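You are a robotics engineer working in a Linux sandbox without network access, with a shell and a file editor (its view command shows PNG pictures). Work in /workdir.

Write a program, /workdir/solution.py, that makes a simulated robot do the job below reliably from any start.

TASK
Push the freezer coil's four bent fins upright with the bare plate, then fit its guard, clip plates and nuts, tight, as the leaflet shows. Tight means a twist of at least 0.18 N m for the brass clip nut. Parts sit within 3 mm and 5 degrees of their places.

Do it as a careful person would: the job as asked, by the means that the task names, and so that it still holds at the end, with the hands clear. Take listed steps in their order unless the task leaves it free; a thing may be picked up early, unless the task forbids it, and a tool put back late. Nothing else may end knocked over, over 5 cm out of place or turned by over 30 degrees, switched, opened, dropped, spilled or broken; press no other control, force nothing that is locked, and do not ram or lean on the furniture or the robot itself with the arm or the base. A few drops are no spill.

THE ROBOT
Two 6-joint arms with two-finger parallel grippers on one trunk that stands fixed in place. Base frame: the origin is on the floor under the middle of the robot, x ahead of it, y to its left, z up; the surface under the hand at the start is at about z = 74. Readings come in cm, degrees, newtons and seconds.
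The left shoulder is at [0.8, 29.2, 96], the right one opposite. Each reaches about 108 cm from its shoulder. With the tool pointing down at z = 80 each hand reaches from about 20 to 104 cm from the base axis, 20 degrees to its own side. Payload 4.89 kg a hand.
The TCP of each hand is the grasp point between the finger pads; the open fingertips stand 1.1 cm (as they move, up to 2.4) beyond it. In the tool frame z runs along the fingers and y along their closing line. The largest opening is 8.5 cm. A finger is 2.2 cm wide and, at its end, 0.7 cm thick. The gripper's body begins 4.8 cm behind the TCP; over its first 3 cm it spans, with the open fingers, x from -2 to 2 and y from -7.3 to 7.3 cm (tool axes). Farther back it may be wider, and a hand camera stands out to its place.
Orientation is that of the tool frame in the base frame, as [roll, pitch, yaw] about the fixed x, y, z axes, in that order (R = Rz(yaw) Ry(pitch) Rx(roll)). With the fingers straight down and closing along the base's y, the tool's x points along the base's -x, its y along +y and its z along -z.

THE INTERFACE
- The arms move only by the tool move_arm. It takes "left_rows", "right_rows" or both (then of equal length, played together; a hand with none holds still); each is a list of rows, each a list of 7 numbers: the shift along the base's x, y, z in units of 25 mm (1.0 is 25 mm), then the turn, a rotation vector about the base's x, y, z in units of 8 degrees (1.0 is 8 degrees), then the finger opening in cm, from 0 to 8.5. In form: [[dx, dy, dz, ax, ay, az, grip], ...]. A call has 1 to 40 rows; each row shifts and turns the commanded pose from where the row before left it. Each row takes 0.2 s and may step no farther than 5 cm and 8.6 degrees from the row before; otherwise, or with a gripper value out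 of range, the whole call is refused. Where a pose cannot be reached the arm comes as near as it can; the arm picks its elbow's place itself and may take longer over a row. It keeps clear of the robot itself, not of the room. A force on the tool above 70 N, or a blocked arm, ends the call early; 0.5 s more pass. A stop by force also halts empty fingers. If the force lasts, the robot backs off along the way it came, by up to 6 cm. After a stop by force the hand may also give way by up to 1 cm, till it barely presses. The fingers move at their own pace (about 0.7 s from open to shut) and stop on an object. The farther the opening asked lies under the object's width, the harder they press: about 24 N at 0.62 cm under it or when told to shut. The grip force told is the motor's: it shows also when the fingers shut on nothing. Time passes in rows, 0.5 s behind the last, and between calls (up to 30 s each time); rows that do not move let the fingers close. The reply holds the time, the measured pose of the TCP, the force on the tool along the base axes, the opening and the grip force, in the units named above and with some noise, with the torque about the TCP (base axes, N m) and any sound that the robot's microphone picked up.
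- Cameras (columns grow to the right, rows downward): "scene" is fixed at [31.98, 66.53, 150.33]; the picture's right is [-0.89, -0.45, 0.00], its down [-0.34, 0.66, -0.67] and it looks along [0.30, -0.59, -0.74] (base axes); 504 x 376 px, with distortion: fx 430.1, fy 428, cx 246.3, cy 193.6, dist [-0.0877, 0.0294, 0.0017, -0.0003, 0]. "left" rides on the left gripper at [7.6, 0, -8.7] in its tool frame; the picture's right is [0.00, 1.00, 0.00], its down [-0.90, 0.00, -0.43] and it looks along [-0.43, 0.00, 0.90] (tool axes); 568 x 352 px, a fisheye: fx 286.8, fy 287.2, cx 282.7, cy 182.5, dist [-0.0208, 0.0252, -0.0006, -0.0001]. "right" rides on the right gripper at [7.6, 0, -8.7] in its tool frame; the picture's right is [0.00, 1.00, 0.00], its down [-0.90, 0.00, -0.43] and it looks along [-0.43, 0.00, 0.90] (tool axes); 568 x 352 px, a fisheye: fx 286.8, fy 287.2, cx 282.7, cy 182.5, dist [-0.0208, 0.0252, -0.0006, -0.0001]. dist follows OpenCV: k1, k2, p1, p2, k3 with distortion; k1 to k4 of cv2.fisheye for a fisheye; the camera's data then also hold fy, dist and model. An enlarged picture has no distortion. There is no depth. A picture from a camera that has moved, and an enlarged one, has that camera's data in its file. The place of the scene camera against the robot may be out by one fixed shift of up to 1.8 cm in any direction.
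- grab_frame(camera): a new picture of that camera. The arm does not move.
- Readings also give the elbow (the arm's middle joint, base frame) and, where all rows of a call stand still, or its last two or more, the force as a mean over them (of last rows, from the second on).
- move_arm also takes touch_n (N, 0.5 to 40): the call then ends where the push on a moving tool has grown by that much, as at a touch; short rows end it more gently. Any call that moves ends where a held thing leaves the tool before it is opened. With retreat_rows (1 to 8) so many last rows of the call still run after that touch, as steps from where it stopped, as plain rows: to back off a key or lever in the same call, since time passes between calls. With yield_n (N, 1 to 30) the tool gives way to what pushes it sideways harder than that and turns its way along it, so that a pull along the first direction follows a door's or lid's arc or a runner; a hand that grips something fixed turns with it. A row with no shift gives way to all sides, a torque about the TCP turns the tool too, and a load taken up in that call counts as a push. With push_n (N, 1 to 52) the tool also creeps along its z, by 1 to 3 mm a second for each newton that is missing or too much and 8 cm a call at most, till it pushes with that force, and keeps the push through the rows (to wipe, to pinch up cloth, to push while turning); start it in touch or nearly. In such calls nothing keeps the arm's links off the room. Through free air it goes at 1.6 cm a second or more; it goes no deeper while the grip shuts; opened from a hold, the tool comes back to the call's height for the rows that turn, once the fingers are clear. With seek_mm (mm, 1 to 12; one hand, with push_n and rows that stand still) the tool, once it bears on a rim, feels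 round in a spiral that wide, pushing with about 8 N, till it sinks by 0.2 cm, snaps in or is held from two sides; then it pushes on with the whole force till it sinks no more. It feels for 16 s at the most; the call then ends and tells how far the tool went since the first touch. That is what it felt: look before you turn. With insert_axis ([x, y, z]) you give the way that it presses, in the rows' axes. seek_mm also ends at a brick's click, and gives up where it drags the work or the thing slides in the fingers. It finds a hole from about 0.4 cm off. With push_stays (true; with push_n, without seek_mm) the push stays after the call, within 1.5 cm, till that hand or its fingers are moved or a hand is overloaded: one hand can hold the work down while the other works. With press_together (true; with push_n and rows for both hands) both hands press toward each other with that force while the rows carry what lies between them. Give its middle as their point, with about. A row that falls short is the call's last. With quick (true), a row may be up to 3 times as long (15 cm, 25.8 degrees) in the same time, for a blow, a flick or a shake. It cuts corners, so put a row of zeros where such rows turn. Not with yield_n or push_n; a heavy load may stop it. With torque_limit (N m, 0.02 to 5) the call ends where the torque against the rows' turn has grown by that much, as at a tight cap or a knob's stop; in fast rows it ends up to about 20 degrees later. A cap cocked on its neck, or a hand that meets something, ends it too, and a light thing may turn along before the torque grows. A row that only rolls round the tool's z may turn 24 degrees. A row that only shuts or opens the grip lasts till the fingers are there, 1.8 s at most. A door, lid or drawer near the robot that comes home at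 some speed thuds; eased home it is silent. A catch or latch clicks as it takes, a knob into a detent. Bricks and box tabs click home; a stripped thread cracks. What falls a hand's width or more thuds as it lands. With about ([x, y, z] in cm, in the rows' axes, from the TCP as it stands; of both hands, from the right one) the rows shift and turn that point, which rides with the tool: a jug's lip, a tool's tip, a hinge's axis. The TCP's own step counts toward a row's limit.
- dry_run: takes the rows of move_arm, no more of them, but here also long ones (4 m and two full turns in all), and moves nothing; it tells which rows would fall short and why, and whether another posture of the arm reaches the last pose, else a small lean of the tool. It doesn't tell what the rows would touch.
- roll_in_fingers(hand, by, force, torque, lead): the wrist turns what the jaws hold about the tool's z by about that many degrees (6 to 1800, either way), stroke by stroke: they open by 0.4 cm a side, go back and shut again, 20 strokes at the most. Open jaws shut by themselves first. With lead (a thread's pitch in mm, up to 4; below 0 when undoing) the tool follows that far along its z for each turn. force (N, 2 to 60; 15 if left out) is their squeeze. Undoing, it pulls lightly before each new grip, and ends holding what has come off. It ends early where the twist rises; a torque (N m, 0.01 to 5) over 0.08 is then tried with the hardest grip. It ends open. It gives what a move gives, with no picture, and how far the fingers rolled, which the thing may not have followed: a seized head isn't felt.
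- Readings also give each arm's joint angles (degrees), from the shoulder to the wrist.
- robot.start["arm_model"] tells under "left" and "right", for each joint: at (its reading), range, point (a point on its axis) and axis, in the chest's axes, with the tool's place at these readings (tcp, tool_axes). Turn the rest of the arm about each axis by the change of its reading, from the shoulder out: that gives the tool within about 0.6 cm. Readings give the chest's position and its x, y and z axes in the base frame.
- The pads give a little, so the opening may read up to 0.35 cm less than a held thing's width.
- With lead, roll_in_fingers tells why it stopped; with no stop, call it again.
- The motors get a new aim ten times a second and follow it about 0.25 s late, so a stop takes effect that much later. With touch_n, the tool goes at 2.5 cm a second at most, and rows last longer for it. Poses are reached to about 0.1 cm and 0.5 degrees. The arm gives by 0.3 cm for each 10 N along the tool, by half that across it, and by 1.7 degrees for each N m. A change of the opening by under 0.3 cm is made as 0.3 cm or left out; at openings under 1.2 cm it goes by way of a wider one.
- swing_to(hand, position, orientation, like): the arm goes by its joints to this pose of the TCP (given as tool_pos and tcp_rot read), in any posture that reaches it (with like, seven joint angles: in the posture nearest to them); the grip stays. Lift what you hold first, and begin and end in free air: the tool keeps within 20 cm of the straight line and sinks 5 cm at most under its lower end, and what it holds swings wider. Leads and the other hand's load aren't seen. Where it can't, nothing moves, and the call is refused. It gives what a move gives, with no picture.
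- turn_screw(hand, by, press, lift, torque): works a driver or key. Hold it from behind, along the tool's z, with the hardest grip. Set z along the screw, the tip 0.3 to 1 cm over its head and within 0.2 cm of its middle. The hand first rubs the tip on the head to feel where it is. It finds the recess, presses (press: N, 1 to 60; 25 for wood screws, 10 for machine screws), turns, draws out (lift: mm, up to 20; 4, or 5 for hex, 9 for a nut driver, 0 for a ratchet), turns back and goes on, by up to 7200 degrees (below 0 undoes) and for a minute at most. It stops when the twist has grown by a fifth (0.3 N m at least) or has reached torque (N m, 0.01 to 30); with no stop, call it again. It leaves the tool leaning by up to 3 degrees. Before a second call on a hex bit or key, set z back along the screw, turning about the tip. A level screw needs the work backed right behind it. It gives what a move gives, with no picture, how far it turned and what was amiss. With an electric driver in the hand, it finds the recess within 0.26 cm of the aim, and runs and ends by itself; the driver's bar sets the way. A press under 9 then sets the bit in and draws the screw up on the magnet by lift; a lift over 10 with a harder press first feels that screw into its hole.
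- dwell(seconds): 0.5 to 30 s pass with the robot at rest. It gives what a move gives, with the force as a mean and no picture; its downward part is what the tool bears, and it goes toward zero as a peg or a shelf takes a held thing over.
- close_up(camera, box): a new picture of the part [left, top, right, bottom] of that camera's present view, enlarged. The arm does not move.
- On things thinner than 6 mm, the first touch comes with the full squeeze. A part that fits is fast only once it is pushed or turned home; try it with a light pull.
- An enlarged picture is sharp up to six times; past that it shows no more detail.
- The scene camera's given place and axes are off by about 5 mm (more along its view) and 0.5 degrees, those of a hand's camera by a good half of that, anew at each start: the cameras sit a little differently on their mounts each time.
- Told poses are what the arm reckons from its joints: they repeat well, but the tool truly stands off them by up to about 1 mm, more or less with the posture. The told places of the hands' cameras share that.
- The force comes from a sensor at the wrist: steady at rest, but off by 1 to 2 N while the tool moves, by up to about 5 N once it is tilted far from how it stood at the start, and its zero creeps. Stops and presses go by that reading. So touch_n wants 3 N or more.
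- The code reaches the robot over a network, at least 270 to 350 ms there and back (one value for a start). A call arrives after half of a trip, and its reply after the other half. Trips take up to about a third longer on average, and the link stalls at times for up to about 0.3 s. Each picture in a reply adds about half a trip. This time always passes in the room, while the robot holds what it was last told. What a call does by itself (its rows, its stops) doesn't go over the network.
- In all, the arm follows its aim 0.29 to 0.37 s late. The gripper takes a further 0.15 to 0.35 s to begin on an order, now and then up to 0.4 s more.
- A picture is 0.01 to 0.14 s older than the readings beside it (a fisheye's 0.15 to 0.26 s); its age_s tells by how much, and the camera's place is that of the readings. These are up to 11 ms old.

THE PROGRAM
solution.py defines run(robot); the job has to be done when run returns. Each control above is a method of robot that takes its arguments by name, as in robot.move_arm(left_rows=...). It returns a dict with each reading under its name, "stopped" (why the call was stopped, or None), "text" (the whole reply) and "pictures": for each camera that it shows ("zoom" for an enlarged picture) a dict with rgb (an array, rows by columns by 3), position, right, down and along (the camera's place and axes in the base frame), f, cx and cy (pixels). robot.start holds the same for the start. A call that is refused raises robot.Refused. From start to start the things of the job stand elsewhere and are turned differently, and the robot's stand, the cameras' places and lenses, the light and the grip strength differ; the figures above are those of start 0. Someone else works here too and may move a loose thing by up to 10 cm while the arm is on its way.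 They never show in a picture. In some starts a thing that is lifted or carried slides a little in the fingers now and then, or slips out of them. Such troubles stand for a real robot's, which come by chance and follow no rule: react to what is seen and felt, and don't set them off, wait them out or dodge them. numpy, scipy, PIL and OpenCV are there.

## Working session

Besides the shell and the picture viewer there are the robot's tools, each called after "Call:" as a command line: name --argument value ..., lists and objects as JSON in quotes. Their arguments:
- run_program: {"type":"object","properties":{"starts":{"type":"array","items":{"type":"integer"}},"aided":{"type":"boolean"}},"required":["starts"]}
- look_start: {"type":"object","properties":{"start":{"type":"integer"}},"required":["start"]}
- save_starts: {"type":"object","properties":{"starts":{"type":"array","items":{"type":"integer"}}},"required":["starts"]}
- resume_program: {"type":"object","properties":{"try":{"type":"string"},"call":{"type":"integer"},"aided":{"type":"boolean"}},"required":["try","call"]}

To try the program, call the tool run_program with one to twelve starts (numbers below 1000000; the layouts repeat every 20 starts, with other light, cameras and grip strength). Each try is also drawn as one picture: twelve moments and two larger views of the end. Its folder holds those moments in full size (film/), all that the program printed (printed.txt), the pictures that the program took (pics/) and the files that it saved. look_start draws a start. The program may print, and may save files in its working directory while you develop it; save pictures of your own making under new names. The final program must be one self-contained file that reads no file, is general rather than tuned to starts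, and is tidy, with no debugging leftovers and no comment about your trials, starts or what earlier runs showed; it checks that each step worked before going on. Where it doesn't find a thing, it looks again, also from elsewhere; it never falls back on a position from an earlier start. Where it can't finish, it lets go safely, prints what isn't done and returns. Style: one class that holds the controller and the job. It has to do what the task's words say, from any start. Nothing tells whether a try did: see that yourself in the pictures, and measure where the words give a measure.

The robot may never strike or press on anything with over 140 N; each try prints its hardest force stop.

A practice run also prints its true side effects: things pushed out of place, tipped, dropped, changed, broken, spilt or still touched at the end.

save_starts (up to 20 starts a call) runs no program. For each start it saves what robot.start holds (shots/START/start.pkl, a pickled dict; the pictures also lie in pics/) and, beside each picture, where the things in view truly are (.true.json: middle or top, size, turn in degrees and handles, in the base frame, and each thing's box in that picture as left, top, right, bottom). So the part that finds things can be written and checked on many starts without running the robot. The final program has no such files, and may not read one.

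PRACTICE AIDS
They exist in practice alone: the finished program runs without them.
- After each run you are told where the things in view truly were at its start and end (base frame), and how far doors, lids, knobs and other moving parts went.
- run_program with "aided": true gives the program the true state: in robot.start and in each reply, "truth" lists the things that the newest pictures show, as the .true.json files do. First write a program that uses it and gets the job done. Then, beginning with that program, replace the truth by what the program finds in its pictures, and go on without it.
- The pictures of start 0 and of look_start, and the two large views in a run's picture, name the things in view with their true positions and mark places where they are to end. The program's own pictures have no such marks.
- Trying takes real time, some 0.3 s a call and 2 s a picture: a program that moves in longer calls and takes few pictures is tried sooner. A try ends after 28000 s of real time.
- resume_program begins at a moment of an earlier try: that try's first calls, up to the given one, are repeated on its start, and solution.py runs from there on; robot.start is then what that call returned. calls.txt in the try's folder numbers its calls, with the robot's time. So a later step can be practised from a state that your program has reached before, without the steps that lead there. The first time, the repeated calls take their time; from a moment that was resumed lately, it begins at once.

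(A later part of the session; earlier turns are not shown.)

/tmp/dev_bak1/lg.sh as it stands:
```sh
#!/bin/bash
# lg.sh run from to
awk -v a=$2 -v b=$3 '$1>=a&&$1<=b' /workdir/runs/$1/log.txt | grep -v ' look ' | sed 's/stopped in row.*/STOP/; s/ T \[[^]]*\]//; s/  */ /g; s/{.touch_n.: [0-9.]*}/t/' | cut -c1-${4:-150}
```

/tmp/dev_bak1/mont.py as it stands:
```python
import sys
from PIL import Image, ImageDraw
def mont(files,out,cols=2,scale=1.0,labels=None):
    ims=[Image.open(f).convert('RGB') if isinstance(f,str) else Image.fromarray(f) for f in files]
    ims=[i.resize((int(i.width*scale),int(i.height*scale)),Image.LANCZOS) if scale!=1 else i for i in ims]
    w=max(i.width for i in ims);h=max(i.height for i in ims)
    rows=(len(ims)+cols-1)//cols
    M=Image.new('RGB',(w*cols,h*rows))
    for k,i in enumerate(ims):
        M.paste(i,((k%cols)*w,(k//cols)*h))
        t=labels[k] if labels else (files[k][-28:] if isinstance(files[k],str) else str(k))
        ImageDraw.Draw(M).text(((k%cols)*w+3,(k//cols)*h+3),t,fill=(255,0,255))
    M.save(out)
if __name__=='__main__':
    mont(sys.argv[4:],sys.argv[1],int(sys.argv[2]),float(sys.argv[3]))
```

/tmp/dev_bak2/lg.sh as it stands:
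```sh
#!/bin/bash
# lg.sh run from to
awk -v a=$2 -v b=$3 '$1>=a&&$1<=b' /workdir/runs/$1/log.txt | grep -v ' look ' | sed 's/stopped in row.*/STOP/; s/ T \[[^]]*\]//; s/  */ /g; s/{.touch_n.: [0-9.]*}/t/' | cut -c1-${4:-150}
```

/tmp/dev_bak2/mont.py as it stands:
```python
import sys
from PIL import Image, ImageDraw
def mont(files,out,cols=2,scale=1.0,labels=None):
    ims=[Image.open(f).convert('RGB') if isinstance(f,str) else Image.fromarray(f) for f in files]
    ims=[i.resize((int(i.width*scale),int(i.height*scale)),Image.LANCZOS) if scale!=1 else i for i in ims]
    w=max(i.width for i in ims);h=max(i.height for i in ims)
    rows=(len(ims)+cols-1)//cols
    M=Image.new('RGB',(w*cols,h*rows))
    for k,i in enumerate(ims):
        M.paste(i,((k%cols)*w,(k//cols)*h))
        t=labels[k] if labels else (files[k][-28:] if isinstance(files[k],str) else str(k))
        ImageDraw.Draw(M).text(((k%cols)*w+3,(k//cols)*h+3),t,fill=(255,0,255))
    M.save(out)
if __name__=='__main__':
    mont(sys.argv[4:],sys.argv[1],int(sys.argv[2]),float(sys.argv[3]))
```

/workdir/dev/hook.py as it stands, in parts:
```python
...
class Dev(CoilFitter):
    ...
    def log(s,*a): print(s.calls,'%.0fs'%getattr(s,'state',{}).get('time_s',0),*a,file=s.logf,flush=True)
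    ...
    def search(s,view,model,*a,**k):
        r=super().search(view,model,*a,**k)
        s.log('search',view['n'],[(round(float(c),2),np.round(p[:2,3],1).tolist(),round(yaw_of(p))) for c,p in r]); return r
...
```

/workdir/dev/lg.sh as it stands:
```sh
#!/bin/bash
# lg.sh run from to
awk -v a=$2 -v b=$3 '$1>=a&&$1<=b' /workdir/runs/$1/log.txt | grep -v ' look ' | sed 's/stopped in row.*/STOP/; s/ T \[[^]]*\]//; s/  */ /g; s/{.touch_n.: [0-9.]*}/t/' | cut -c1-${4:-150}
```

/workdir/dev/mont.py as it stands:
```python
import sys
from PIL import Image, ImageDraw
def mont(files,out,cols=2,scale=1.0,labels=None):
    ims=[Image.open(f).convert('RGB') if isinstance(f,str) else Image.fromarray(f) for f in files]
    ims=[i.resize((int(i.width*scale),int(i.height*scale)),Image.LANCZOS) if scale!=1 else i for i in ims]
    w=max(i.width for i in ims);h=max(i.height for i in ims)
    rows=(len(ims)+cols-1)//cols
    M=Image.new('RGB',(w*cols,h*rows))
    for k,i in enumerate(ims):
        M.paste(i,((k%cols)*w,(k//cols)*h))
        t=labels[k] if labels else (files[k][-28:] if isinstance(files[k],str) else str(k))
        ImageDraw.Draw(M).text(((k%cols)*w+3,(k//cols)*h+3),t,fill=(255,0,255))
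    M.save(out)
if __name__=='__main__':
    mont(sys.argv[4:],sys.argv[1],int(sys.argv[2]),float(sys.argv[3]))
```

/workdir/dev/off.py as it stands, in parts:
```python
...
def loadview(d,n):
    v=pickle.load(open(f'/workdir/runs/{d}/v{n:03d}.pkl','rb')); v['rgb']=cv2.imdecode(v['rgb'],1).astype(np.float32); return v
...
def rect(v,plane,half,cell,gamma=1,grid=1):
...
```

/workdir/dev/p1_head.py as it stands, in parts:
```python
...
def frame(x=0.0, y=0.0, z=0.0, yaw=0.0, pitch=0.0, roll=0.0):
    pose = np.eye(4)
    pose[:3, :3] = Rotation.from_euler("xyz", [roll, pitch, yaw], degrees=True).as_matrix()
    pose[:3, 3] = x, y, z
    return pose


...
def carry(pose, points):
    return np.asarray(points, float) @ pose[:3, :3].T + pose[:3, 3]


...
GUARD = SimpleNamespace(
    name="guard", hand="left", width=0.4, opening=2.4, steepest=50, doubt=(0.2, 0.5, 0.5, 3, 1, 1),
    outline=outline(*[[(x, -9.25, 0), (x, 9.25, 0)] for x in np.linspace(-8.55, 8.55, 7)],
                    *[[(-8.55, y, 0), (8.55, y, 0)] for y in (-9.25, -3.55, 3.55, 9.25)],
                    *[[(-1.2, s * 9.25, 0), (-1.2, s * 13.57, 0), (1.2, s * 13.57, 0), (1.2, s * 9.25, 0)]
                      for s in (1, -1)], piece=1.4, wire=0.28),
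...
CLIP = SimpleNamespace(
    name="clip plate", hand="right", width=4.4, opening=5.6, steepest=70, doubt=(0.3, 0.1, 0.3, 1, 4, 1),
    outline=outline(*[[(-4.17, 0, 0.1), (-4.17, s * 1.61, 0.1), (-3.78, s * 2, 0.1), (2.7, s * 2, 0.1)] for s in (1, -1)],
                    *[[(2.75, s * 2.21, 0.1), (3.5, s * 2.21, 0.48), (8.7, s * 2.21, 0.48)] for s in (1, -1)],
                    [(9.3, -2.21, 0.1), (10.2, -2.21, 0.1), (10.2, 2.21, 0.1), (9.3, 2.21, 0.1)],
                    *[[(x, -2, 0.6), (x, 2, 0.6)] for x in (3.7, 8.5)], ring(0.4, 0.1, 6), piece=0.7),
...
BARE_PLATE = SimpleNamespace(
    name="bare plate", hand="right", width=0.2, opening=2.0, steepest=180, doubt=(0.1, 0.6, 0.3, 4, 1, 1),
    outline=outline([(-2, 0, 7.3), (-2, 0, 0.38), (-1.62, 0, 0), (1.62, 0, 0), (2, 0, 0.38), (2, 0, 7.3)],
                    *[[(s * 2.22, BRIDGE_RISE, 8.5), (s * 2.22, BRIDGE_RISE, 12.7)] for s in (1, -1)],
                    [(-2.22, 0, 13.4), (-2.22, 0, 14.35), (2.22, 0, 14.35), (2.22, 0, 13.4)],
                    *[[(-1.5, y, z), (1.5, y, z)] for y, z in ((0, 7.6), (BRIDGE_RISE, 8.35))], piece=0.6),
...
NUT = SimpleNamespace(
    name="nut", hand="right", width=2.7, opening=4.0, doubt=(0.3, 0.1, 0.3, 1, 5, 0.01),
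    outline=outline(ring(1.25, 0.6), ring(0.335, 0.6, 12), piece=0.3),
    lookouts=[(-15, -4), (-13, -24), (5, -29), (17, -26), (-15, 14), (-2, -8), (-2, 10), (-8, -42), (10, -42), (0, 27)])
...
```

```bash
cd /workdir; dev/lg.sh 018_start71 231 243 150; dev/lg.sh 018_start71 293 302 150; grep -h "left the tool" runs/018_start71/log.txt runs/018_start87/log.txt | grep -o "stopped in row [0-9]*" | uniq; dev/lg.sh 018_start71 364 386 170
```

```text
231 485s . move r [ 49.83 -21.95 83.05] [180. 0.1 171.3] F [-0.2, 0.0, 0.7] op 5.6 0.0 
232 486s . move r t [ 49.82 -22. 80.09] [180. 0.1 171.3] F [-0.3, 0.1, 0.7] op 5.6 0.1 
233 489s . move r [ 49.81 -22. 80.1 ] [180. 0.1 171.3] F [-0.6, 0.2, 1.4] op 4.39 32.9 
234 491s . move r [ 49.84 -21.95 82.62] [180. 0.1 171.3] F [-0.6, -0.4, -0.4] op 4.39 32.7 
235 494s fit CLIP [48] share 0.73 at [ 46.52 -21.43 80.32] yaw -8.81 step [-0.04 0. -0.01] [ 0.05 0.11 -0. ] 
236 494s . move r [ 48.76 -26.44 82.71] [-180. 0.5 -98.7] F [-0.8, 1.0, -0.7] op 4.39 32.7 
237 498s . move r [ 48.73 -26.42 87.69] [-180. 0.5 -98.7] F [0.2, -0.3, -0.8] op 4.39 33.0 
238 500s . move r [51.55 -8.63 87.67] [-180. 0.5 -98.7] F [-0.5, 0.1, 0.0] op 4.39 32.6 
239 503s . move r [51.54 -8.64 88.51] [-180. 0.5 -98.7] F [-0.1, 0.5, -0.7] op 4.39 33.6 
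240 504s . move r [48.97 11.62 88.51] [-179.6 0.5 174.9] F [-0.7, -0.2, 0.3] op 3.73 0.0 STOP
240 508s MISHAP a part slipped out of the fingers
241 508s . move r [49. 11.6 88.56] [-179.7 0.5 174.8] F [-0.8, -0.1, 0.3] op 5.17 0.1 
242 510s . move r [48.97 11.69 92.49] [-179.7 0.5 174.8] F [0.6, 0.1, 0.3] op 5.17 0.1 
243 512s . move r [48.92 11.66 99.51] [-179.7 0.5 174.8] F [-0.4, 0.6, 0.6] op 5.17 0.1 
293 620s . move r [ 48.49 -30.87 83.11] [-179.8 -0.2 171.2] F [-0.4, -0.1, -0.6] op 5.63 0.0 
294 622s . move r t [ 48.49 -30.87 80.07] [-179.8 -0.2 171.2] F [0.1, 0.6, 0.3] op 5.6 0.1 
295 625s . move r [ 48.49 -30.87 80.09] [-179.8 -0.2 171.2] F [0.1, 0.6, 0.0] op 4.39 33.4 
296 627s . move r [ 48.53 -30.88 82.53] [-179.8 -0.2 171.2] F [0.1, -0.5, -0.8] op 4.39 32.9 
297 629s fit CLIP [63] share 0.80 at [ 45.15 -30.35 80.24] yaw -8.89 step [-0.03 0.05 0.01] [ 0.09 -0.07 -0.07] 
298 629s . move r [ 48.76 -26.35 82.69] [-179.9 -0.1 -98.9] F [0.1, -0.3, -0.4] op 4.39 33.1 
299 634s . move r [ 48.76 -26.34 87.65] [-179.9 -0.1 -98.9] F [0.7, 0.0, -1.0] op 4.39 33.7 
300 636s . move r [51.58 -8.57 87.7 ] [-179.9 0.1 -98.9] F [0.6, -0.3, 0.5] op 3.73 0.1 STOP
300 638s MISHAP a part slipped out of the fingers
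301 638s . move r [51.58 -8.57 87.69] [-179.9 0. -98.9] F [0.3, -0.3, 0.4] op 5.11 0.1 
302 641s . move r [51.58 -8.56 91.64] [-179.9 0. -98.9] F [-0.3, 0.5, -0.7] op 5.11 0.1 
stopped in row 13
stopped in row 8
364 774s . move r t [45.75 12.92 85.55] [-180. -0.1 171.2] F [-0.4, 0.2, 0.1] op 2.59 32.8 STOP
364 776s nut short 0.16665341461596797
365 776s . roll r {'by': 1080, 'lead': 1.0, 'torque': 0.3} [45.68 13. 85.23] [180. -0.2 70.4] F [-0.7, 0.3, -0.5] op 3.92 0.1 ['fingers rolled: 1000.0', 'strokes: 7']
366 840s . move r [45.68 13. 85.23] [180. -0.2 70.4] F [-0.8, 0.3, -0.8] op 3.92 0.1 
367 842s . move r [45.68 13. 85.23] [180. -0.2 70.4] F [-0.7, 0.2, -0.6] op 3.92 0.0 
368 844s fit NUT [80] share 0.94 at [45.65 12.94 83.6 ] yaw -8.81 step [ 0.06 -0.01 0.12] [-0.16 0.3 0. ] 
369 844s . move r [45.58 13.01 85.41] [-179.9 0.1 171.5] F [-0.3, -0.1, -0.7] op 3.92 0.1 
369 849s nut height 0.47720500932594234 False
370 849s . roll r {'by': 1080, 'lead': 1.0, 'torque': 0.3} [45.67 12.98 85.14] [-179.3 0.3 71.3] F [-0.4, -0.1, -0.9] op 4.09 0.0 ['fingers rolled: 1000.0', 'strokes: 7']
371 913s . move r [45.67 12.98 85.14] [-179.3 0.3 71.3] F [-0.2, -0.1, -0.8] op 4.09 0.1 
372 915s . move r [45.67 12.98 85.14] [-179.3 0.3 71.3] F [-0.3, -0.1, -0.8] op 4.09 0.0 
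373 917s fit NUT [81] share 0.92 at [45.66 12.95 83.3 ] yaw -8.81 step [ 0.07 0. -0.06] [-0.48 0.56 -0. ] 
374 917s . move r [45.49 12.98 85.04] [179.9 0.1 171.1] F [-0.8, 0.2, -0.9] op 4.09 0.0 
374 921s nut height 0.18103222642820072 False
375 921s . roll r {'by': 1080, 'lead': 1.0, 'torque': 0.3} [45.7 13.01 84.85] [ 179.9 0.3 -112.8] F [-1.0, -0.1, -0.3] op 4.03 0.1 ['fingers rolled: 411.0', 'strokes: 9']
376 988s . move r [45.69 13.01 84.85] [ 179.9 0.3 -112.8] F [-0.9, 0.1, -0.4] op 4.03 0.0 
377 989s . move r [45.69 13.01 84.85] [ 179.9 0.3 -112.8] F [-1.1, 0.0, -0.3] op 4.03 0.0 
378 991s fit NUT [82] share 0.92 at [45.61 12.93 83.25] yaw -8.81 step [ 0.02 -0.03 0.13] [ 0.59 0.03 -0. ] 
379 991s . move r [45.6 13. 84.99] [-179.9 0.2 171.6] F [0.1, -0.1, -0.5] op 4.03 0.1 
379 995s nut height 0.12556835850665493 False
380 995s . roll r {'by': 1080, 'lead': 1.0, 'torque': 0.3} [45.6 12.97 84.99] [-180. 0.2 153.3] F [0.4, -0.3, -0.9] op 4.03 0.0 the twist at the wrist rose to the torque 
381 1009s . move r [45.6 12.97 84.99] [-180. 0.2 153.3] F [0.5, 0.0, -0.9] op 4.03 0.1 
382 1011s . move r [45.6 12.97 84.99] [-180. 0.2 153.3] F [0.5, -0.2, -0.7] op 4.03 0.1 
383 1012s fit NUT [83] share 0.97 at [45.59 12.97 83.29] yaw -8.81 step [0. 0.02 0.17] [-0.07 -0.21 0. ] 
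384 1012s . move r [45.59 12.98 85.07] [-180. 0.2 171.2] F [0.2, -0.1, -0.9] op 4.03 0.1 
384 1015s nut height 0.17011645149099763 True
385 1015s . move r [45.61 12.94 89.03] [-180. 0.2 171.1] F [0.2, -0.4, -1.3] op 4.03 0.1 
386 1017s fit NUT [84] share 1.00 at [45.59 12.98 83.34] yaw -8.81 step [-0. 0.02 -0.08] [-0.11 0.04 0. ] 
386 1017s CHECKPOINT 7
```

```bash
cd /workdir; cat > /tmp/g.py <<'E'
import glob,re
for f in sorted(glob.glob('/workdir/runs/0*/log.txt')):
    hold={'l':0,'r':0}
    for l in open(f):
        m=re.search(r'\. (?:move|roll) (\w) .* op ([-\d.]+) ([\d.]+)',l)
        if m: hold[m.group(1)]=float(m.group(3))>8 and float(m.group(2))>0.1
        m=re.search(r'fit (GUARD|CLIP|NUT_FACE|NUT|BARE_PLATE) .*share ([\d.]+).*step \[([^\]]*)\] \[([^\]]*)\]',l)
        if m and any(hold.values()):
            d=[float(x) for x in m.group(3).split()];r=[float(x) for x in m.group(4).split()]
            if max(map(abs,d))>0.22 or max(map(abs,r))>3: print(f.split('/')[-2],l.split()[0],m.group(1),m.group(2),d,r)
        if 'left the tool' in l and ' . ' in l: print(f.split('/')[-2],l.split()[0],'LEFT',re.search(r'op [\d.]+',l).group(0))
E
python3 /tmp/g.py; cat > /tmp/s.py <<'E'
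exec(open('/workdir/dev/off.py').read())
ims=[]
for d,n in(('018_start71',30),('016_start64',19),('016_start62',28)):
    v=loadview(d,n);C=v['coil'];eye=carry(inv(C),v['camera'][:3,3]);
    sy=-1
    dirn=eye[:2]-[-6.15,12.41*sy];yaw=np.degrees(np.arctan2(dirn[1],dirn[0]))+90
    ims.append(rect(v,C@frame(-6.15,12.41*sy,0,yaw)@frame(roll=-90),(3,3),0.015))
v=loadview('018_start71',58);ims.append(rect(v,v['coil']@frame(-3,12.41,0.1),(8.5,3),0.015))
W=sum(i.shape[1] for i in ims[:3]);b=np.zeros((ims[3].shape[0],W,3),np.uint8);b[:,:ims[3].shape[1]]=ims[3]
cv2.imwrite('/tmp/a.png',np.vstack([np.hstack(ims[:3]),b])[...,::-1])
E
python3 /tmp/s.py
```

```text
014_start26 180 CLIP 0.71 [-0.29, 0.02, 0.02] [-0.2, -2.23, 0.29]
014_start27 80 BARE_PLATE 0.29 [-0.09, -0.0, -0.31] [0.0, 0.68, 0.0]
014_start37 147 GUARD 0.76 [-0.03, 0.04, -0.26] [-0.0, 0.08, 0.03]
014_start39 72 BARE_PLATE 0.59 [0.23, 0.0, 0.08] [-0.0, -0.26, -0.0]
015_start43 189 LEFT op 3.79
015_start43 207 LEFT op 3.79
015_start47 252 CLIP 0.77 [-0.13, 0.01, 0.29] [0.41, 0.9, 0.54]
015_start47 281 CLIP 0.69 [-0.13, -0.04, 0.32] [0.43, 0.97, 0.78]
015_start47 309 CLIP 0.67 [-0.12, -0.04, 0.31] [0.44, 1.09, 0.7]
015_start47 338 CLIP 0.66 [-0.23, -0.02, 0.05] [0.43, -0.87, 0.26]
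015_start47 373 CLIP 0.66 [-0.16, -0.05, 0.37] [0.6, 1.21, 0.72]
015_start55 249 LEFT op 3.8
015_start59 184 LEFT op 3.56
015_start59 427 LEFT op 3.64
016_start64 94 LEFT op 3.76
016_start76 112 LEFT op 0.0
018_start71 240 LEFT op 3.73
018_start71 300 LEFT op 3.73
018_start87 102 LEFT op 0.0
```

```bash
cd /workdir && ls dev && wc -l dev/p*.py && cat dev/p1_head.py dev/p2_motion.py
```

```text
ba.py
base.py
build.sh
hook.py
lg.sh
mont.py
off.py
p1_head.py
p2_motion.py
p3_vision.py
p4_coil.py
p5_fins.py
p6_parts.py
p7_nuts.py
p8_job.py
truth.py
vis.py
  233 dev/p1_head.py
  194 dev/p2_motion.py
  295 dev/p3_vision.py
   48 dev/p4_coil.py
  124 dev/p5_fins.py
   70 dev/p6_parts.py
  216 dev/p7_nuts.py
   42 dev/p8_job.py
 1222 total
"""Straightens a freezer coil's fins, then fits its guard, clip plates and nuts.

Lengths are in cm and angles in degrees. Poses are 4 x 4 matrices. Things are found by
matching their outlines in the pictures of the hand cameras.
"""
from contextlib import suppress
from itertools import product, takewhile
from types import SimpleNamespace

import cv2
import numpy as np
from numpy.linalg import inv, norm
from scipy.ndimage import gaussian_filter1d
from scipy.optimize import least_squares
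from scipy.spatial.distance import directed_hausdorff
from scipy.spatial.transform import Rotation


def frame(x=0.0, y=0.0, z=0.0, yaw=0.0, pitch=0.0, roll=0.0):
    pose = np.eye(4)
    pose[:3, :3] = Rotation.from_euler("xyz", [roll, pitch, yaw], degrees=True).as_matrix()
    pose[:3, 3] = x, y, z
    return pose


def nudge(step):
    """The pose made of a shift and a rotation vector."""
    pose = np.eye(4)
    pose[:3, :3] = cv2.Rodrigues(np.radians(step[3:6]))[0]
    pose[:3, 3] = step[:3]
    return pose


def carry(pose, points):
    return np.asarray(points, float) @ pose[:3, :3].T + pose[:3, 3]


def turn_of(pose):
    return Rotation.from_matrix(pose[:3, :3]).as_rotvec(degrees=True)


def yaw_of(pose):
    return np.degrees(np.arctan2(-pose[0, 1], pose[1, 1]))


def tilt_of(pose):
    return np.degrees(np.arccos(np.clip(pose[2, 2], -1, 1)))


def wrap(angle):
    return (angle + 180) % 360 - 180


def outline(*paths, piece=1.0, wire=0.0):
    """Short pieces along paths, a row each: start, end, and the wire's width (0 for an edge)."""
    rows = []
    for path in paths:
        for start, end in zip(path, path[1:]):
            count = max(1, round(norm(np.subtract(end, start)) / piece))
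            stops = np.linspace(start, end, count + 1)
            rows += [[*a, *b, wire] for a, b in zip(stops, stops[1:])]
    return np.array(rows)


def rectangle(x, y):
    return [(-x, -y, 0), (x, -y, 0), (x, y, 0), (-x, y, 0), (-x, -y, 0)]


def ring(radius, z, sides=24):
    angles = np.linspace(0, 2 * np.pi, sides + 1)
    return [(radius * np.cos(a), radius * np.sin(a), z) for a in angles]


def frame_along(edge):
    """The pose in the middle of an edge whose x runs along it."""
    x, y, z = np.subtract(edge[1], edge[0])
    return frame(*np.mean(edge, 0), np.degrees(np.arctan2(y, x)), np.degrees(np.arctan2(-z, np.hypot(x, y))))


def fingertip_hold(lean, turn):
    """A hold from above that leans about the closing line, the fingers' lowest corners at the origin."""
    return frame(pitch=lean) @ frame(-1.1 * np.sign(lean), 0, 2.22, turn) @ DOWN


def corners(pose, model, margin=1.0):
    """Points round an outline, to frame it in a picture."""
    ends = model[:, :6].reshape(-1, 3)
    return carry(pose, list(product(*np.linspace(ends.min(0) - margin, ends.max(0) + margin, 3).T)))


def sample(image, pixels):
    flat = pixels.reshape(-1, pixels.shape[-2], 2).astype(np.float32)
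    values = cv2.remap(image, flat, None, cv2.INTER_LINEAR, borderMode=cv2.BORDER_REPLICATE)
    return values.reshape(*pixels.shape[:-1], -1)


DOWN = np.diag([-1.0, 1.0, -1.0, 1.0])
CAMERA = np.array([7.6, 0.0, -8.7])
SEARCH_DISTANCE = 38.0
SIDES = {"left": 1, "right": -1}
OTHER = {"left": "right", "right": "left"}
ARM_BASES = {"left": np.array([6.0, 42.0, 96.0]), "right": np.array([6.0, -42.0, 96.0])}
ARM_REACH = 81.2

# Balls (x, y, z, radius) round the hand, in the tool frame; a finger's y counts from its pad.
FINGER_BALLS = np.array([(x, 0.35, z, 0.5) for x in (-0.75, 0, 0.75) for z in (2.1, 1.2)]
                        + [(x, 0.65, z, 0.85) for x in (-0.5, 0.5) for z in (0, -1.2)]
                        + [(x, y, z, 1.1) for x in (-1.1, 1.1)
                           for y, z in ((1.6, -2.2), (2.7, -2.6), (3.2, -4.1), (3.7, -5.7), (4.2, -7.3))])
BODY_BALLS = np.array([(0, y, z, 2.7) for y in (-2.4, 0, 2.4) for z in (-6.6, -9)]
                      + [(0, 0, z, 4.6) for z in (-13, -17, -21)]
                      + [(-4.2, 0, -10, 3), (5, 0, -11, 2.5), (8.1, 0, -9.9, 3)])

# The coil's frame lies in the top of its flanges, x along the fins and away from the robot.
FLANGE_HEIGHT = 81.9
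FIN_TOP = -0.35
BOARD_TOP = -7.03
BENCH_TOP = -7.9
FLANGES = outline(*[[(-10.75, s * 8.13, 0), (10.75, s * 8.13, 0), (10.75, s * 15.15, 0),
                     (-10.75, s * 15.15, 0), (-10.75, s * 8.13, 0)] for s in (1, -1)], piece=1.2)
FINS = outline(*[[(-8, y, FIN_TOP), (8, y, FIN_TOP)] for y in (-7, -6, -4, -3, -1, 0, 2, 3, 4, 6, 7)],
               piece=2.7, wire=0.07)
COIL = np.vstack([FLANGES, FINS])
FLAP = outline([(-2.4, 0, FIN_TOP), (2.4, 0, FIN_TOP)], piece=0.6, wire=0.07)
# Each bent flap: its middle along the fin, the fin's place, and the side that it leans to.
FLAPS = ((-4.45, 5, -1), (4.25, 1, 1), (-3.25, -2, 1), (3.55, -5, -1))
STUDS = (frame(-6.15, 12.41), frame(-6.15, -12.41))
STANDS = (frame(0, -21.5, -4.1), frame(0, -30.5, -4.1))
SLOT = frame(-11.5, -30.5, -3.45)
SLOT_DEPTH = 3.55
HOLDER = outline(rectangle(3.0, 1.4), rectangle(2.11, 0.14), piece=0.5)

# Boxes round what stands on the bench, in the coil's frame: lowest corner, highest corner, weight.
FIXED_BOXES = [(-23, -90, -20, 70, 90, BENCH_TOP, 1),
               (-17, -36, -8, 12, 36, BOARD_TOP, 1),
               (-10.75, -15.15, -8, 10.75, 15.15, 0.4, 1),                              # the coil
               *[(-6.5, y - 0.3, 0, -5.8, y + 0.3, 1.8, 1) for y in (12.4, -12.4)],     # its studs
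               *[(-4.45, y - 1, -8, 10.5, y + 1, -3.8, 1) for y in (-21.5, -30.5)],     # the clip plates' stands
               (-14.5, -31.9, -8, -8.5, -29.1, -3.45, 1),                               # the bare plate's holder
               (-30, -90, -8, 30, -41, -4, 1),                                          # the shirts
               *[(14 + 0.36 * h, y, -8, 40, 29, h - 3.5, weight)                        # the leaflet and its margin
                 for y, weight in ((-19, 1), (-27, 0.1)) for h in range(0, 23, 2)]]
STANDING_PLATE_BOX = (-13.8, -30.8, -8, -9.2, -29.8, 7.4, 1)
GUARD_TAB_BOX = (-2.3, -0.3, 0, 2.3, 0.3, 2.7, 1)

# A loose part has an outline, some long edges to seek it by, plain points on its faces, holds with
# a cost each, its doubt in the fingers (as in CoilFitter.fit), and lookouts in the coil's frame.

# The guard's frame lies in the middle of its wires, z towards its tab.
GUARD = SimpleNamespace(
    name="guard", hand="left", width=0.4, opening=2.4, steepest=50, doubt=(0.2, 0.5, 0.5, 3, 1, 1),
    outline=outline(*[[(x, -9.25, 0), (x, 9.25, 0)] for x in np.linspace(-8.55, 8.55, 7)],
                    *[[(-8.55, y, 0), (8.55, y, 0)] for y in (-9.25, -3.55, 3.55, 9.25)],
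                    *[[(-1.2, s * 9.25, 0), (-1.2, s * 13.57, 0), (1.2, s * 13.57, 0), (1.2, s * 9.25, 0)]
                      for s in (1, -1)], piece=1.4, wire=0.28),
    edges=[[(8.55, -9.25, 0), (8.55, 9.25, 0)], [(-8.55, 9.25, 0), (8.55, 9.25, 0)]],
    plain=[],
    holds=[(frame(z=2.9, yaw=turn) @ DOWN, 0) for turn in (90, -90)],
    lookouts=[(0, 31), (0, 12), (0, 46), (-12, 31), (14, 36), (0, -8)])
GUARD_SEAT = frame(z=0.14)

# A clip plate's frame lies under its hole, x towards its bridge.
CLIP = SimpleNamespace(
    name="clip plate", hand="right", width=4.4, opening=5.6, steepest=70, doubt=(0.3, 0.1, 0.3, 1, 4, 1),
    outline=outline(*[[(-4.17, 0, 0.1), (-4.17, s * 1.61, 0.1), (-3.78, s * 2, 0.1), (2.7, s * 2, 0.1)] for s in (1, -1)],
                    *[[(2.75, s * 2.21, 0.1), (3.5, s * 2.21, 0.48), (8.7, s * 2.21, 0.48)] for s in (1, -1)],
                    [(9.3, -2.21, 0.1), (10.2, -2.21, 0.1), (10.2, 2.21, 0.1), (9.3, 2.21, 0.1)],
                    *[[(x, -2, 0.6), (x, 2, 0.6)] for x in (3.7, 8.5)], ring(0.4, 0.1, 6), piece=0.7),
    edges=[[(start, s * y, z), (end, s * y, z)]
           for start, end, y, z in ((-3.8, 2.7, 2, 0.1), (3.5, 8.7, 2.2, 0.5)) for s in (1, -1)],
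    plain=[(x, y, 0.1 + 0.5 * (x > 3)) for x in (-3.2, -2.2, -1.2, 1.2, 2, 5, 6.2, 7.6) for y in (-1.3, 0, 1.3)],
    holds=[(frame(x + 0.95 * (lean != 0), 0, 0.03) @ fingertip_hold(lean, turn), abs(lean) / 12 + x / 4)
           for x in (3.35, 5.2, 7.0) for lean in (0, -15, 15, -30, 30) for turn in (0, 180)],
    lookouts=[(3, -26), (0, -8), (0, 10), (-12, -22), (5, -40), (-14, 0), (0, 26), (16, -26)])
CLIP_RESTS = [frame(6, -26, -4.1, turn) @ frame(-3) for turn in (90, -90)]
CLIP_FALL = 0.32  # a clip plate is let go this high, so that the fingertips stay above the guard's wires

# The bare plate's frame lies in its tip, z along it; its bridge stands out towards y.
BRIDGE_RISE = 0.38
BLADE_HOLD = frame(0, BRIDGE_RISE, 11.1) @ DOWN
BARE_PLATE = SimpleNamespace(
    name="bare plate", hand="right", width=0.2, opening=2.0, steepest=180, doubt=(0.1, 0.6, 0.3, 4, 1, 1),
    outline=outline([(-2, 0, 7.3), (-2, 0, 0.38), (-1.62, 0, 0), (1.62, 0, 0), (2, 0, 0.38), (2, 0, 7.3)],
                    *[[(s * 2.22, BRIDGE_RISE, 8.5), (s * 2.22, BRIDGE_RISE, 12.7)] for s in (1, -1)],
                    [(-2.22, 0, 13.4), (-2.22, 0, 14.35), (2.22, 0, 14.35), (2.22, 0, 13.4)],
                    *[[(-1.5, y, z), (1.5, y, z)] for y, z in ((0, 7.6), (BRIDGE_RISE, 8.35))], piece=0.6),
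    edges=[[(s * x, y, start), (s * x, y, end)]
           for start, end, x, y in ((0.4, 7.6, 2, 0), (8.3, 12.8, 2.2, BRIDGE_RISE)) for s in (1, -1)],
    plain=[(x, BRIDGE_RISE * (z > 8), z) for z in (2.5, 3.5, 4.5, 5.5, 6.5, 9.4, 10.6, 11.8) for x in (-1.2, 0, 1.2)],
    lookouts=[(-8, -26), (-3, -8), (-3, 10), (-3, 26), (-8, -42), (8, -26)])
# The same plate where it has fallen over, to be taken by its edges from either face.
FALLEN_PLATE = SimpleNamespace(**{**vars(BARE_PLATE), "width": 4.15, "opening": 5.6}, holds=[
    (frame(0, y, z, face, -90) @ fingertip_hold(lean, turn), turn / 180)
    for y, z, face in ((0, 9, -90), (0, 11.8, -90), (0.3, 6.6, 90))
    for lean in range(25, 66, 10) for turn in (0, 180)])

# A nut's frame lies in the middle of its head, z away from its collar.
NUT_FOOT = 1.1
NUT = SimpleNamespace(
    name="nut", hand="right", width=2.7, opening=4.0, doubt=(0.3, 0.1, 0.3, 1, 5, 0.01),
    outline=outline(ring(1.25, 0.6), ring(0.335, 0.6, 12), piece=0.3),
    lookouts=[(-15, -4), (-13, -24), (5, -29), (17, -26), (-15, 14), (-2, -8), (-2, 10), (-8, -42), (10, -42), (0, 27)])
NUT_BACK = outline(ring(1.25, -0.6), ring(0.335, -NUT_FOOT, 12), piece=0.3)
NUT_HULL = np.vstack([ring(1.25, 0.6), ring(1.35, 0.5), ring(1.35, -0.5), ring(1.25, -0.6), ring(0.775, -NUT_FOOT)])
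NUT_SEAT = frame(z=0.1 + NUT_FOOT)
NUT_REST = frame(0, -12.41, 0.62 + NUT_FOOT)
NUT_SIDE_REST = frame(-14, -20, BOARD_TOP + 1.35, pitch=90)
NUT_TORQUES = (0.3,) * 5 + (0.23,) * 3  # N m; the lower one is for fingers too weak for the higher


class Unfinished(Exception):
    """A step that could not be done."""


class CoilFitter:
    def __init__(self, robot):
        self.robot = robot
        self.state = dict(robot.start)
        self.lens = {hand: robot.start["pictures"][hand] for hand in SIDES}
        self.aim = {hand: self.tool(hand) for hand in SIDES}
        self.grip = {hand: 8.5 for hand in SIDES}
        self.mount = {hand: np.eye(4) for hand in SIDES}
        self.coil = {}           # the coil's pose, as each arm reckons it
        self.bias = {}           # how a single view from above differs from that
        self.cast = np.zeros(3)  # the right camera's colour cast
        self.boxes = set(FIXED_BOXES)
        self.part = None         # the part in the fingers,
        self.held = None         # its pose in the tool frame,
        self.origin = None       # and where it was taken from
        self.lost = []           # where a part last left the fingers, in the coil's frame
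        self.missed = []         # grasps that did not work
        self.bent = list(FLAPS)
        self.tight = set()
    # ---- Moving

    def tool(self, hand):
        roll, pitch, yaw = self.state[hand + "_tcp_rot"]
        return frame(*self.state[hand + "_tool_pos"], yaw, pitch, roll)

    def force(self, hand):
        return np.array(self.state[hand + "_contact_force"])

    def opening(self, hand):
        return self.state[hand + "_opening"]

    def play(self, hand, rows, **options):
        """Plays rows and keeps track of the commanded pose. Returns why they stopped, if they did."""
        aim = self.aim[hand]
        for first in range(0, len(rows), 40):
            batch = [[float(value) for value in row] for row in rows[first:first + 40]]
            self.state = self.robot.move_arm(**{hand + "_rows": batch}, **options)
            for row in np.array(batch):
                aim[:3, 3] += 2.5 * row[:3]
                aim[:3, :3] = nudge(8 * row)[:3, :3] @ aim[:3, :3]
            if self.state["stopped"]:
                break
        tool = self.tool(hand)
        if self.state["stopped"] or norm(tool[:3, 3] - aim[:3, 3]) > 0.12:
            aim[:3, 3] = tool[:3, 3]
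        else:
            aim[:3, 3] += 0.2 * (tool[:3, 3] - aim[:3, 3])
        if norm(turn_of(inv(aim) @ tool)) > 0.7:
            aim[:3, :3] = tool[:3, :3]
        if "left the tool" in (self.state["stopped"] or ""):
            raise Unfinished("a part slipped out of the fingers")
        return self.state["stopped"]

    def wrist(self, hand, pose):
        """The arm's heading at a tool pose, and points along its wrist from the hand to the forearm."""
        centre = carry(pose, (0, 0, -24.2))
        x, y, _ = centre - ARM_BASES[hand]
        heading = np.arctan2(y, x) + SIDES[hand] * np.arcsin(min(1, 13.4 / np.hypot(x, y)))
        across = np.array([-np.sin(heading), np.cos(heading), 0])
        ahead = np.cross(pose[:3, 2], across)
        corner = centre - 10 * ahead / norm(ahead)
        return np.degrees(heading), np.array([centre, *[corner + SIDES[hand] * k * across for k in (0, 6.7, 13.4)]])

    def wrist_yaw(self, hand, pose):
        """The arm's heading at a tool pose, and how far the hand is turned from it."""
        heading = self.wrist(hand, pose)[0]
        return heading, wrap(yaw_of(pose) - heading)

    def overreach(self, hand, pose):
        return max(0, norm(self.wrist(hand, pose)[1][-1] - ARM_BASES[hand]) - ARM_REACH)

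    def cramp(self, hand, pose):
        """How much farther ahead a pose has to lie for the arm to clear the trunk and the other arm."""
        x, y, z = self.wrist(hand, pose)[1][0]
        circles = ((ARM_BASES[hand], np.interp(z, (102, 124), (28, 21))), (ARM_BASES[OTHER[hand]], 33))
        return max(x, 25, *[base[0] + np.sqrt(max(0, radius ** 2 - (y - base[1]) ** 2)) for base, radius in circles]) - x

    def within_reach(self, hand, pose):
        """A pose, shifted as far as it is out of reach or too near the robot."""
        inward = (ARM_BASES[hand] - pose[:3, 3]) * [1, 1, 0]
        for _ in range(60):
            if self.overreach(hand, pose):
                pose = frame(*0.5 * inward / norm(inward)) @ pose
        return frame(self.cramp(hand, pose)) @ pose

    def overlap(self, hand, centres, radii):
        """How deep the deepest of some balls lies in what stands on the bench."""
        boxes = np.array(list(self.boxes))
        points = carry(inv(self.coil[hand]), centres)[:, None]
        outside = np.maximum(boxes[:, :3] - points, points - boxes[:, 3:6])
        gaps = norm(np.maximum(outside, 0), axis=2) + np.minimum(outside.max(2), 0)
        return max(0, ((np.reshape(radii, (-1, 1)) - gaps) * boxes[:, 6]).max())

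    def crowding(self, hand, pose, opening):
        """How deep the hand, the wrist and a held part would lie in what stands on the bench."""
        finger = FINGER_BALLS + [0, opening / 2, 0, 0]
        balls = np.vstack([finger, finger * [1, -1, 1, 1], BODY_BALLS])
        if self.part and self.part.hand == hand:
            balls = np.vstack([balls, np.insert(carry(self.held, self.part.outline[:, :3]), 3, 0.35, axis=1)])
        return self.overlap(hand, np.vstack([carry(pose, balls[:, :3]), self.wrist(hand, pose)[1]]),
                            np.r_[balls[:, 3], [7.0] * 4])

    def awkwardness(self, hand, pose, opening):
        """A cost for coming to a pose along the fingers: crowding, reach, lean, twist and earlier misses."""
        way = [pose @ frame(z=-back) for back in (0, 2, 4)]
        blocked = max(self.crowding(hand, step, opening) + self.overreach(hand, step) + self.cramp(hand, step) / 4
                      for step in way)
        lean = 180 - tilt_of(pose)
        twist = abs(self.wrist_yaw(hand, pose)[1])
        misses = sum(norm((pose - grasp)[:3, 3]) < 1.5 and norm(turn_of(inv(pose) @ grasp)) < 14 for grasp in self.missed)
        return 10 * blocked + (lean / 45) ** 4 + lean / 90 + twist / 900 + max(0, twist - 160) + 1.5 * misses

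    def way(self, hand, start, goal, stride):
        """Poses along the straight way between two; it turns by the side that unwinds the wrist."""
        shift = goal[:3, 3] - start[:3, 3]
        swing = sum(self.wrist_yaw(hand, goal)) - sum(self.wrist_yaw(hand, start))
        tilt = turn_of(inv(frame(yaw=swing) @ start) @ goal)
        count = int(np.ceil(max(norm(shift) / stride, (abs(swing) + norm(tilt)) / 7.5, 1e-3)))
        poses = []
        for share in np.linspace(0, 1, count + 1):
            poses.append(frame(yaw=swing * share) @ start @ nudge(np.r_[0, 0, 0, tilt * share]))
            poses[-1][:3, 3] = start[:3, 3] + share * shift
        return poses

    def rows_to(self, hand, goal, speed):
        way = self.way(hand, self.aim[hand], goal, 0.2 * speed)
        return [[*(b - a)[:3, 3] / 2.5, *turn_of(b @ inv(a)) / 8, self.grip[hand]] for a, b in zip(way, way[1:])]

    def rest(self, hand, count=2):
        return [[0, 0, 0, 0, 0, 0, self.grip[hand]]] * count

    def move(self, hand, goal, speed=15.0, **options):
        return self.play(hand, self.rows_to(hand, goal, speed) + self.rest(hand), **options)

    def shift(self, hand, step, speed=8.0, **options):
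        return self.move(hand, frame(*step) @ self.aim[hand], speed, **options)

    def go(self, hand, goal, speed=15.0, slack=1.0):
        """A move through free air that has to arrive."""
        stopped = self.move(hand, goal, speed)
        if stopped or norm(self.tool(hand)[:3, 3] - goal[:3, 3]) > slack:
            raise Unfinished(f"the {hand} hand did not arrive ({stopped or 'out of reach'})")

    def travel(self, hand, goal, height=0.0, slack=1.0):
        """Goes up to a height that clears what stands on the bench, across, and down."""
        start = self.aim[hand].copy()
        if norm(goal - start) < 0.1:
            return
        height = max(height, goal[2, 3], start[2, 3])
        for height in np.arange(height, height + 17, 2):
            up, over = (self.within_reach(hand, frame(z=height - pose[2, 3]) @ pose) for pose in (start, goal))
            if hand not in self.coil or not any(self.crowding(hand, pose, self.grip[hand])
                                                for pose in self.way(hand, up, over, 2.0)):
                break
        for pose in (up, over, goal):
            if norm(pose - self.aim[hand]) > 0.05:
                self.go(hand, pose, slack=slack)

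    def lower(self, hand, goal, beyond=0.3, speed=1.0):
        """Goes to a pose and a little beyond it, till it touches. Returns how far short it stopped."""
        heading = (goal - self.aim[hand])[:3, 3]
        heading /= norm(heading)
        self.move(hand, frame(*beyond * heading) @ goal, speed, touch_n=3.5)
        return heading @ (goal - self.tool(hand))[:3, 3]

    def park(self, hand):
        middle = next(iter(self.coil.values()))[1, 3] if self.coil else 0.0
        self.travel(hand, frame(40, middle + SIDES[hand] * 48, 110) @ DOWN, 105, 10)

    # ---- Gripping

    def set_grip(self, hand, opening):
        if self.grip[hand] != opening:
            self.grip[hand] = opening
            self.play(hand, self.rest(hand, 5))

    def holding(self):
        return self.part is not None and self.opening(self.part.hand) > self.grip[self.part.hand] + 0.08

    def pick(self, part, pose, grasp):
        """Goes on along the fingers to a grasp, grips a part, and lifts it a little."""
        hand = part.hand
        self.missed.append(grasp)
        self.set_grip(hand, part.opening)
        if self.lower(hand, grasp, 0, 2.5) > 0.4:
            raise Unfinished(f"the fingers met something on their way to the {part.name}")
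        if self.state["stopped"]:
            self.move(hand, self.aim[hand] @ frame(z=-0.1), 1.0)
        self.set_grip(hand, max(0.0, part.width - 0.7))
        self.part, self.held, self.origin = part, inv(self.tool(hand)) @ pose, pose
        if not self.holding() or abs(self.opening(hand) - part.width) > 0.4:
            raise Unfinished(f"the fingers missed the {part.name}")
        self.missed.pop()
        self.shift(hand, (0, 0, 2.5), 3)

    def release(self, hand, opening, back=4.0):
        """Opens the fingers and draws them back."""
        self.set_grip(hand, opening)
        self.part, self.lost = None, [(inv(self.coil[hand]) @ self.tool(hand))[:2, 3]]
        self.move(hand, self.aim[hand] @ frame(z=-back), 5)

    def let_go(self, hand):
        """Sets down what the hand may hold where it was taken from, opens, and goes up."""
        with suppress(Unfinished):
            if self.holding() and norm((self.tool(hand) @ self.held - self.origin)[:3, 3]) > 0.3:
                self.travel(hand, frame(z=4) @ self.origin @ inv(self.held))
        with suppress(Unfinished):
            if self.holding():
                self.shift(hand, (0, 0, -18), 2.5, touch_n=3.5)
        if self.part:
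            self.release(hand, min(8.5, self.opening(hand) + 1.4))
        self.move(hand, self.within_reach(hand, frame(z=4) @ self.aim[hand] @ frame(z=-3)), 5)
```

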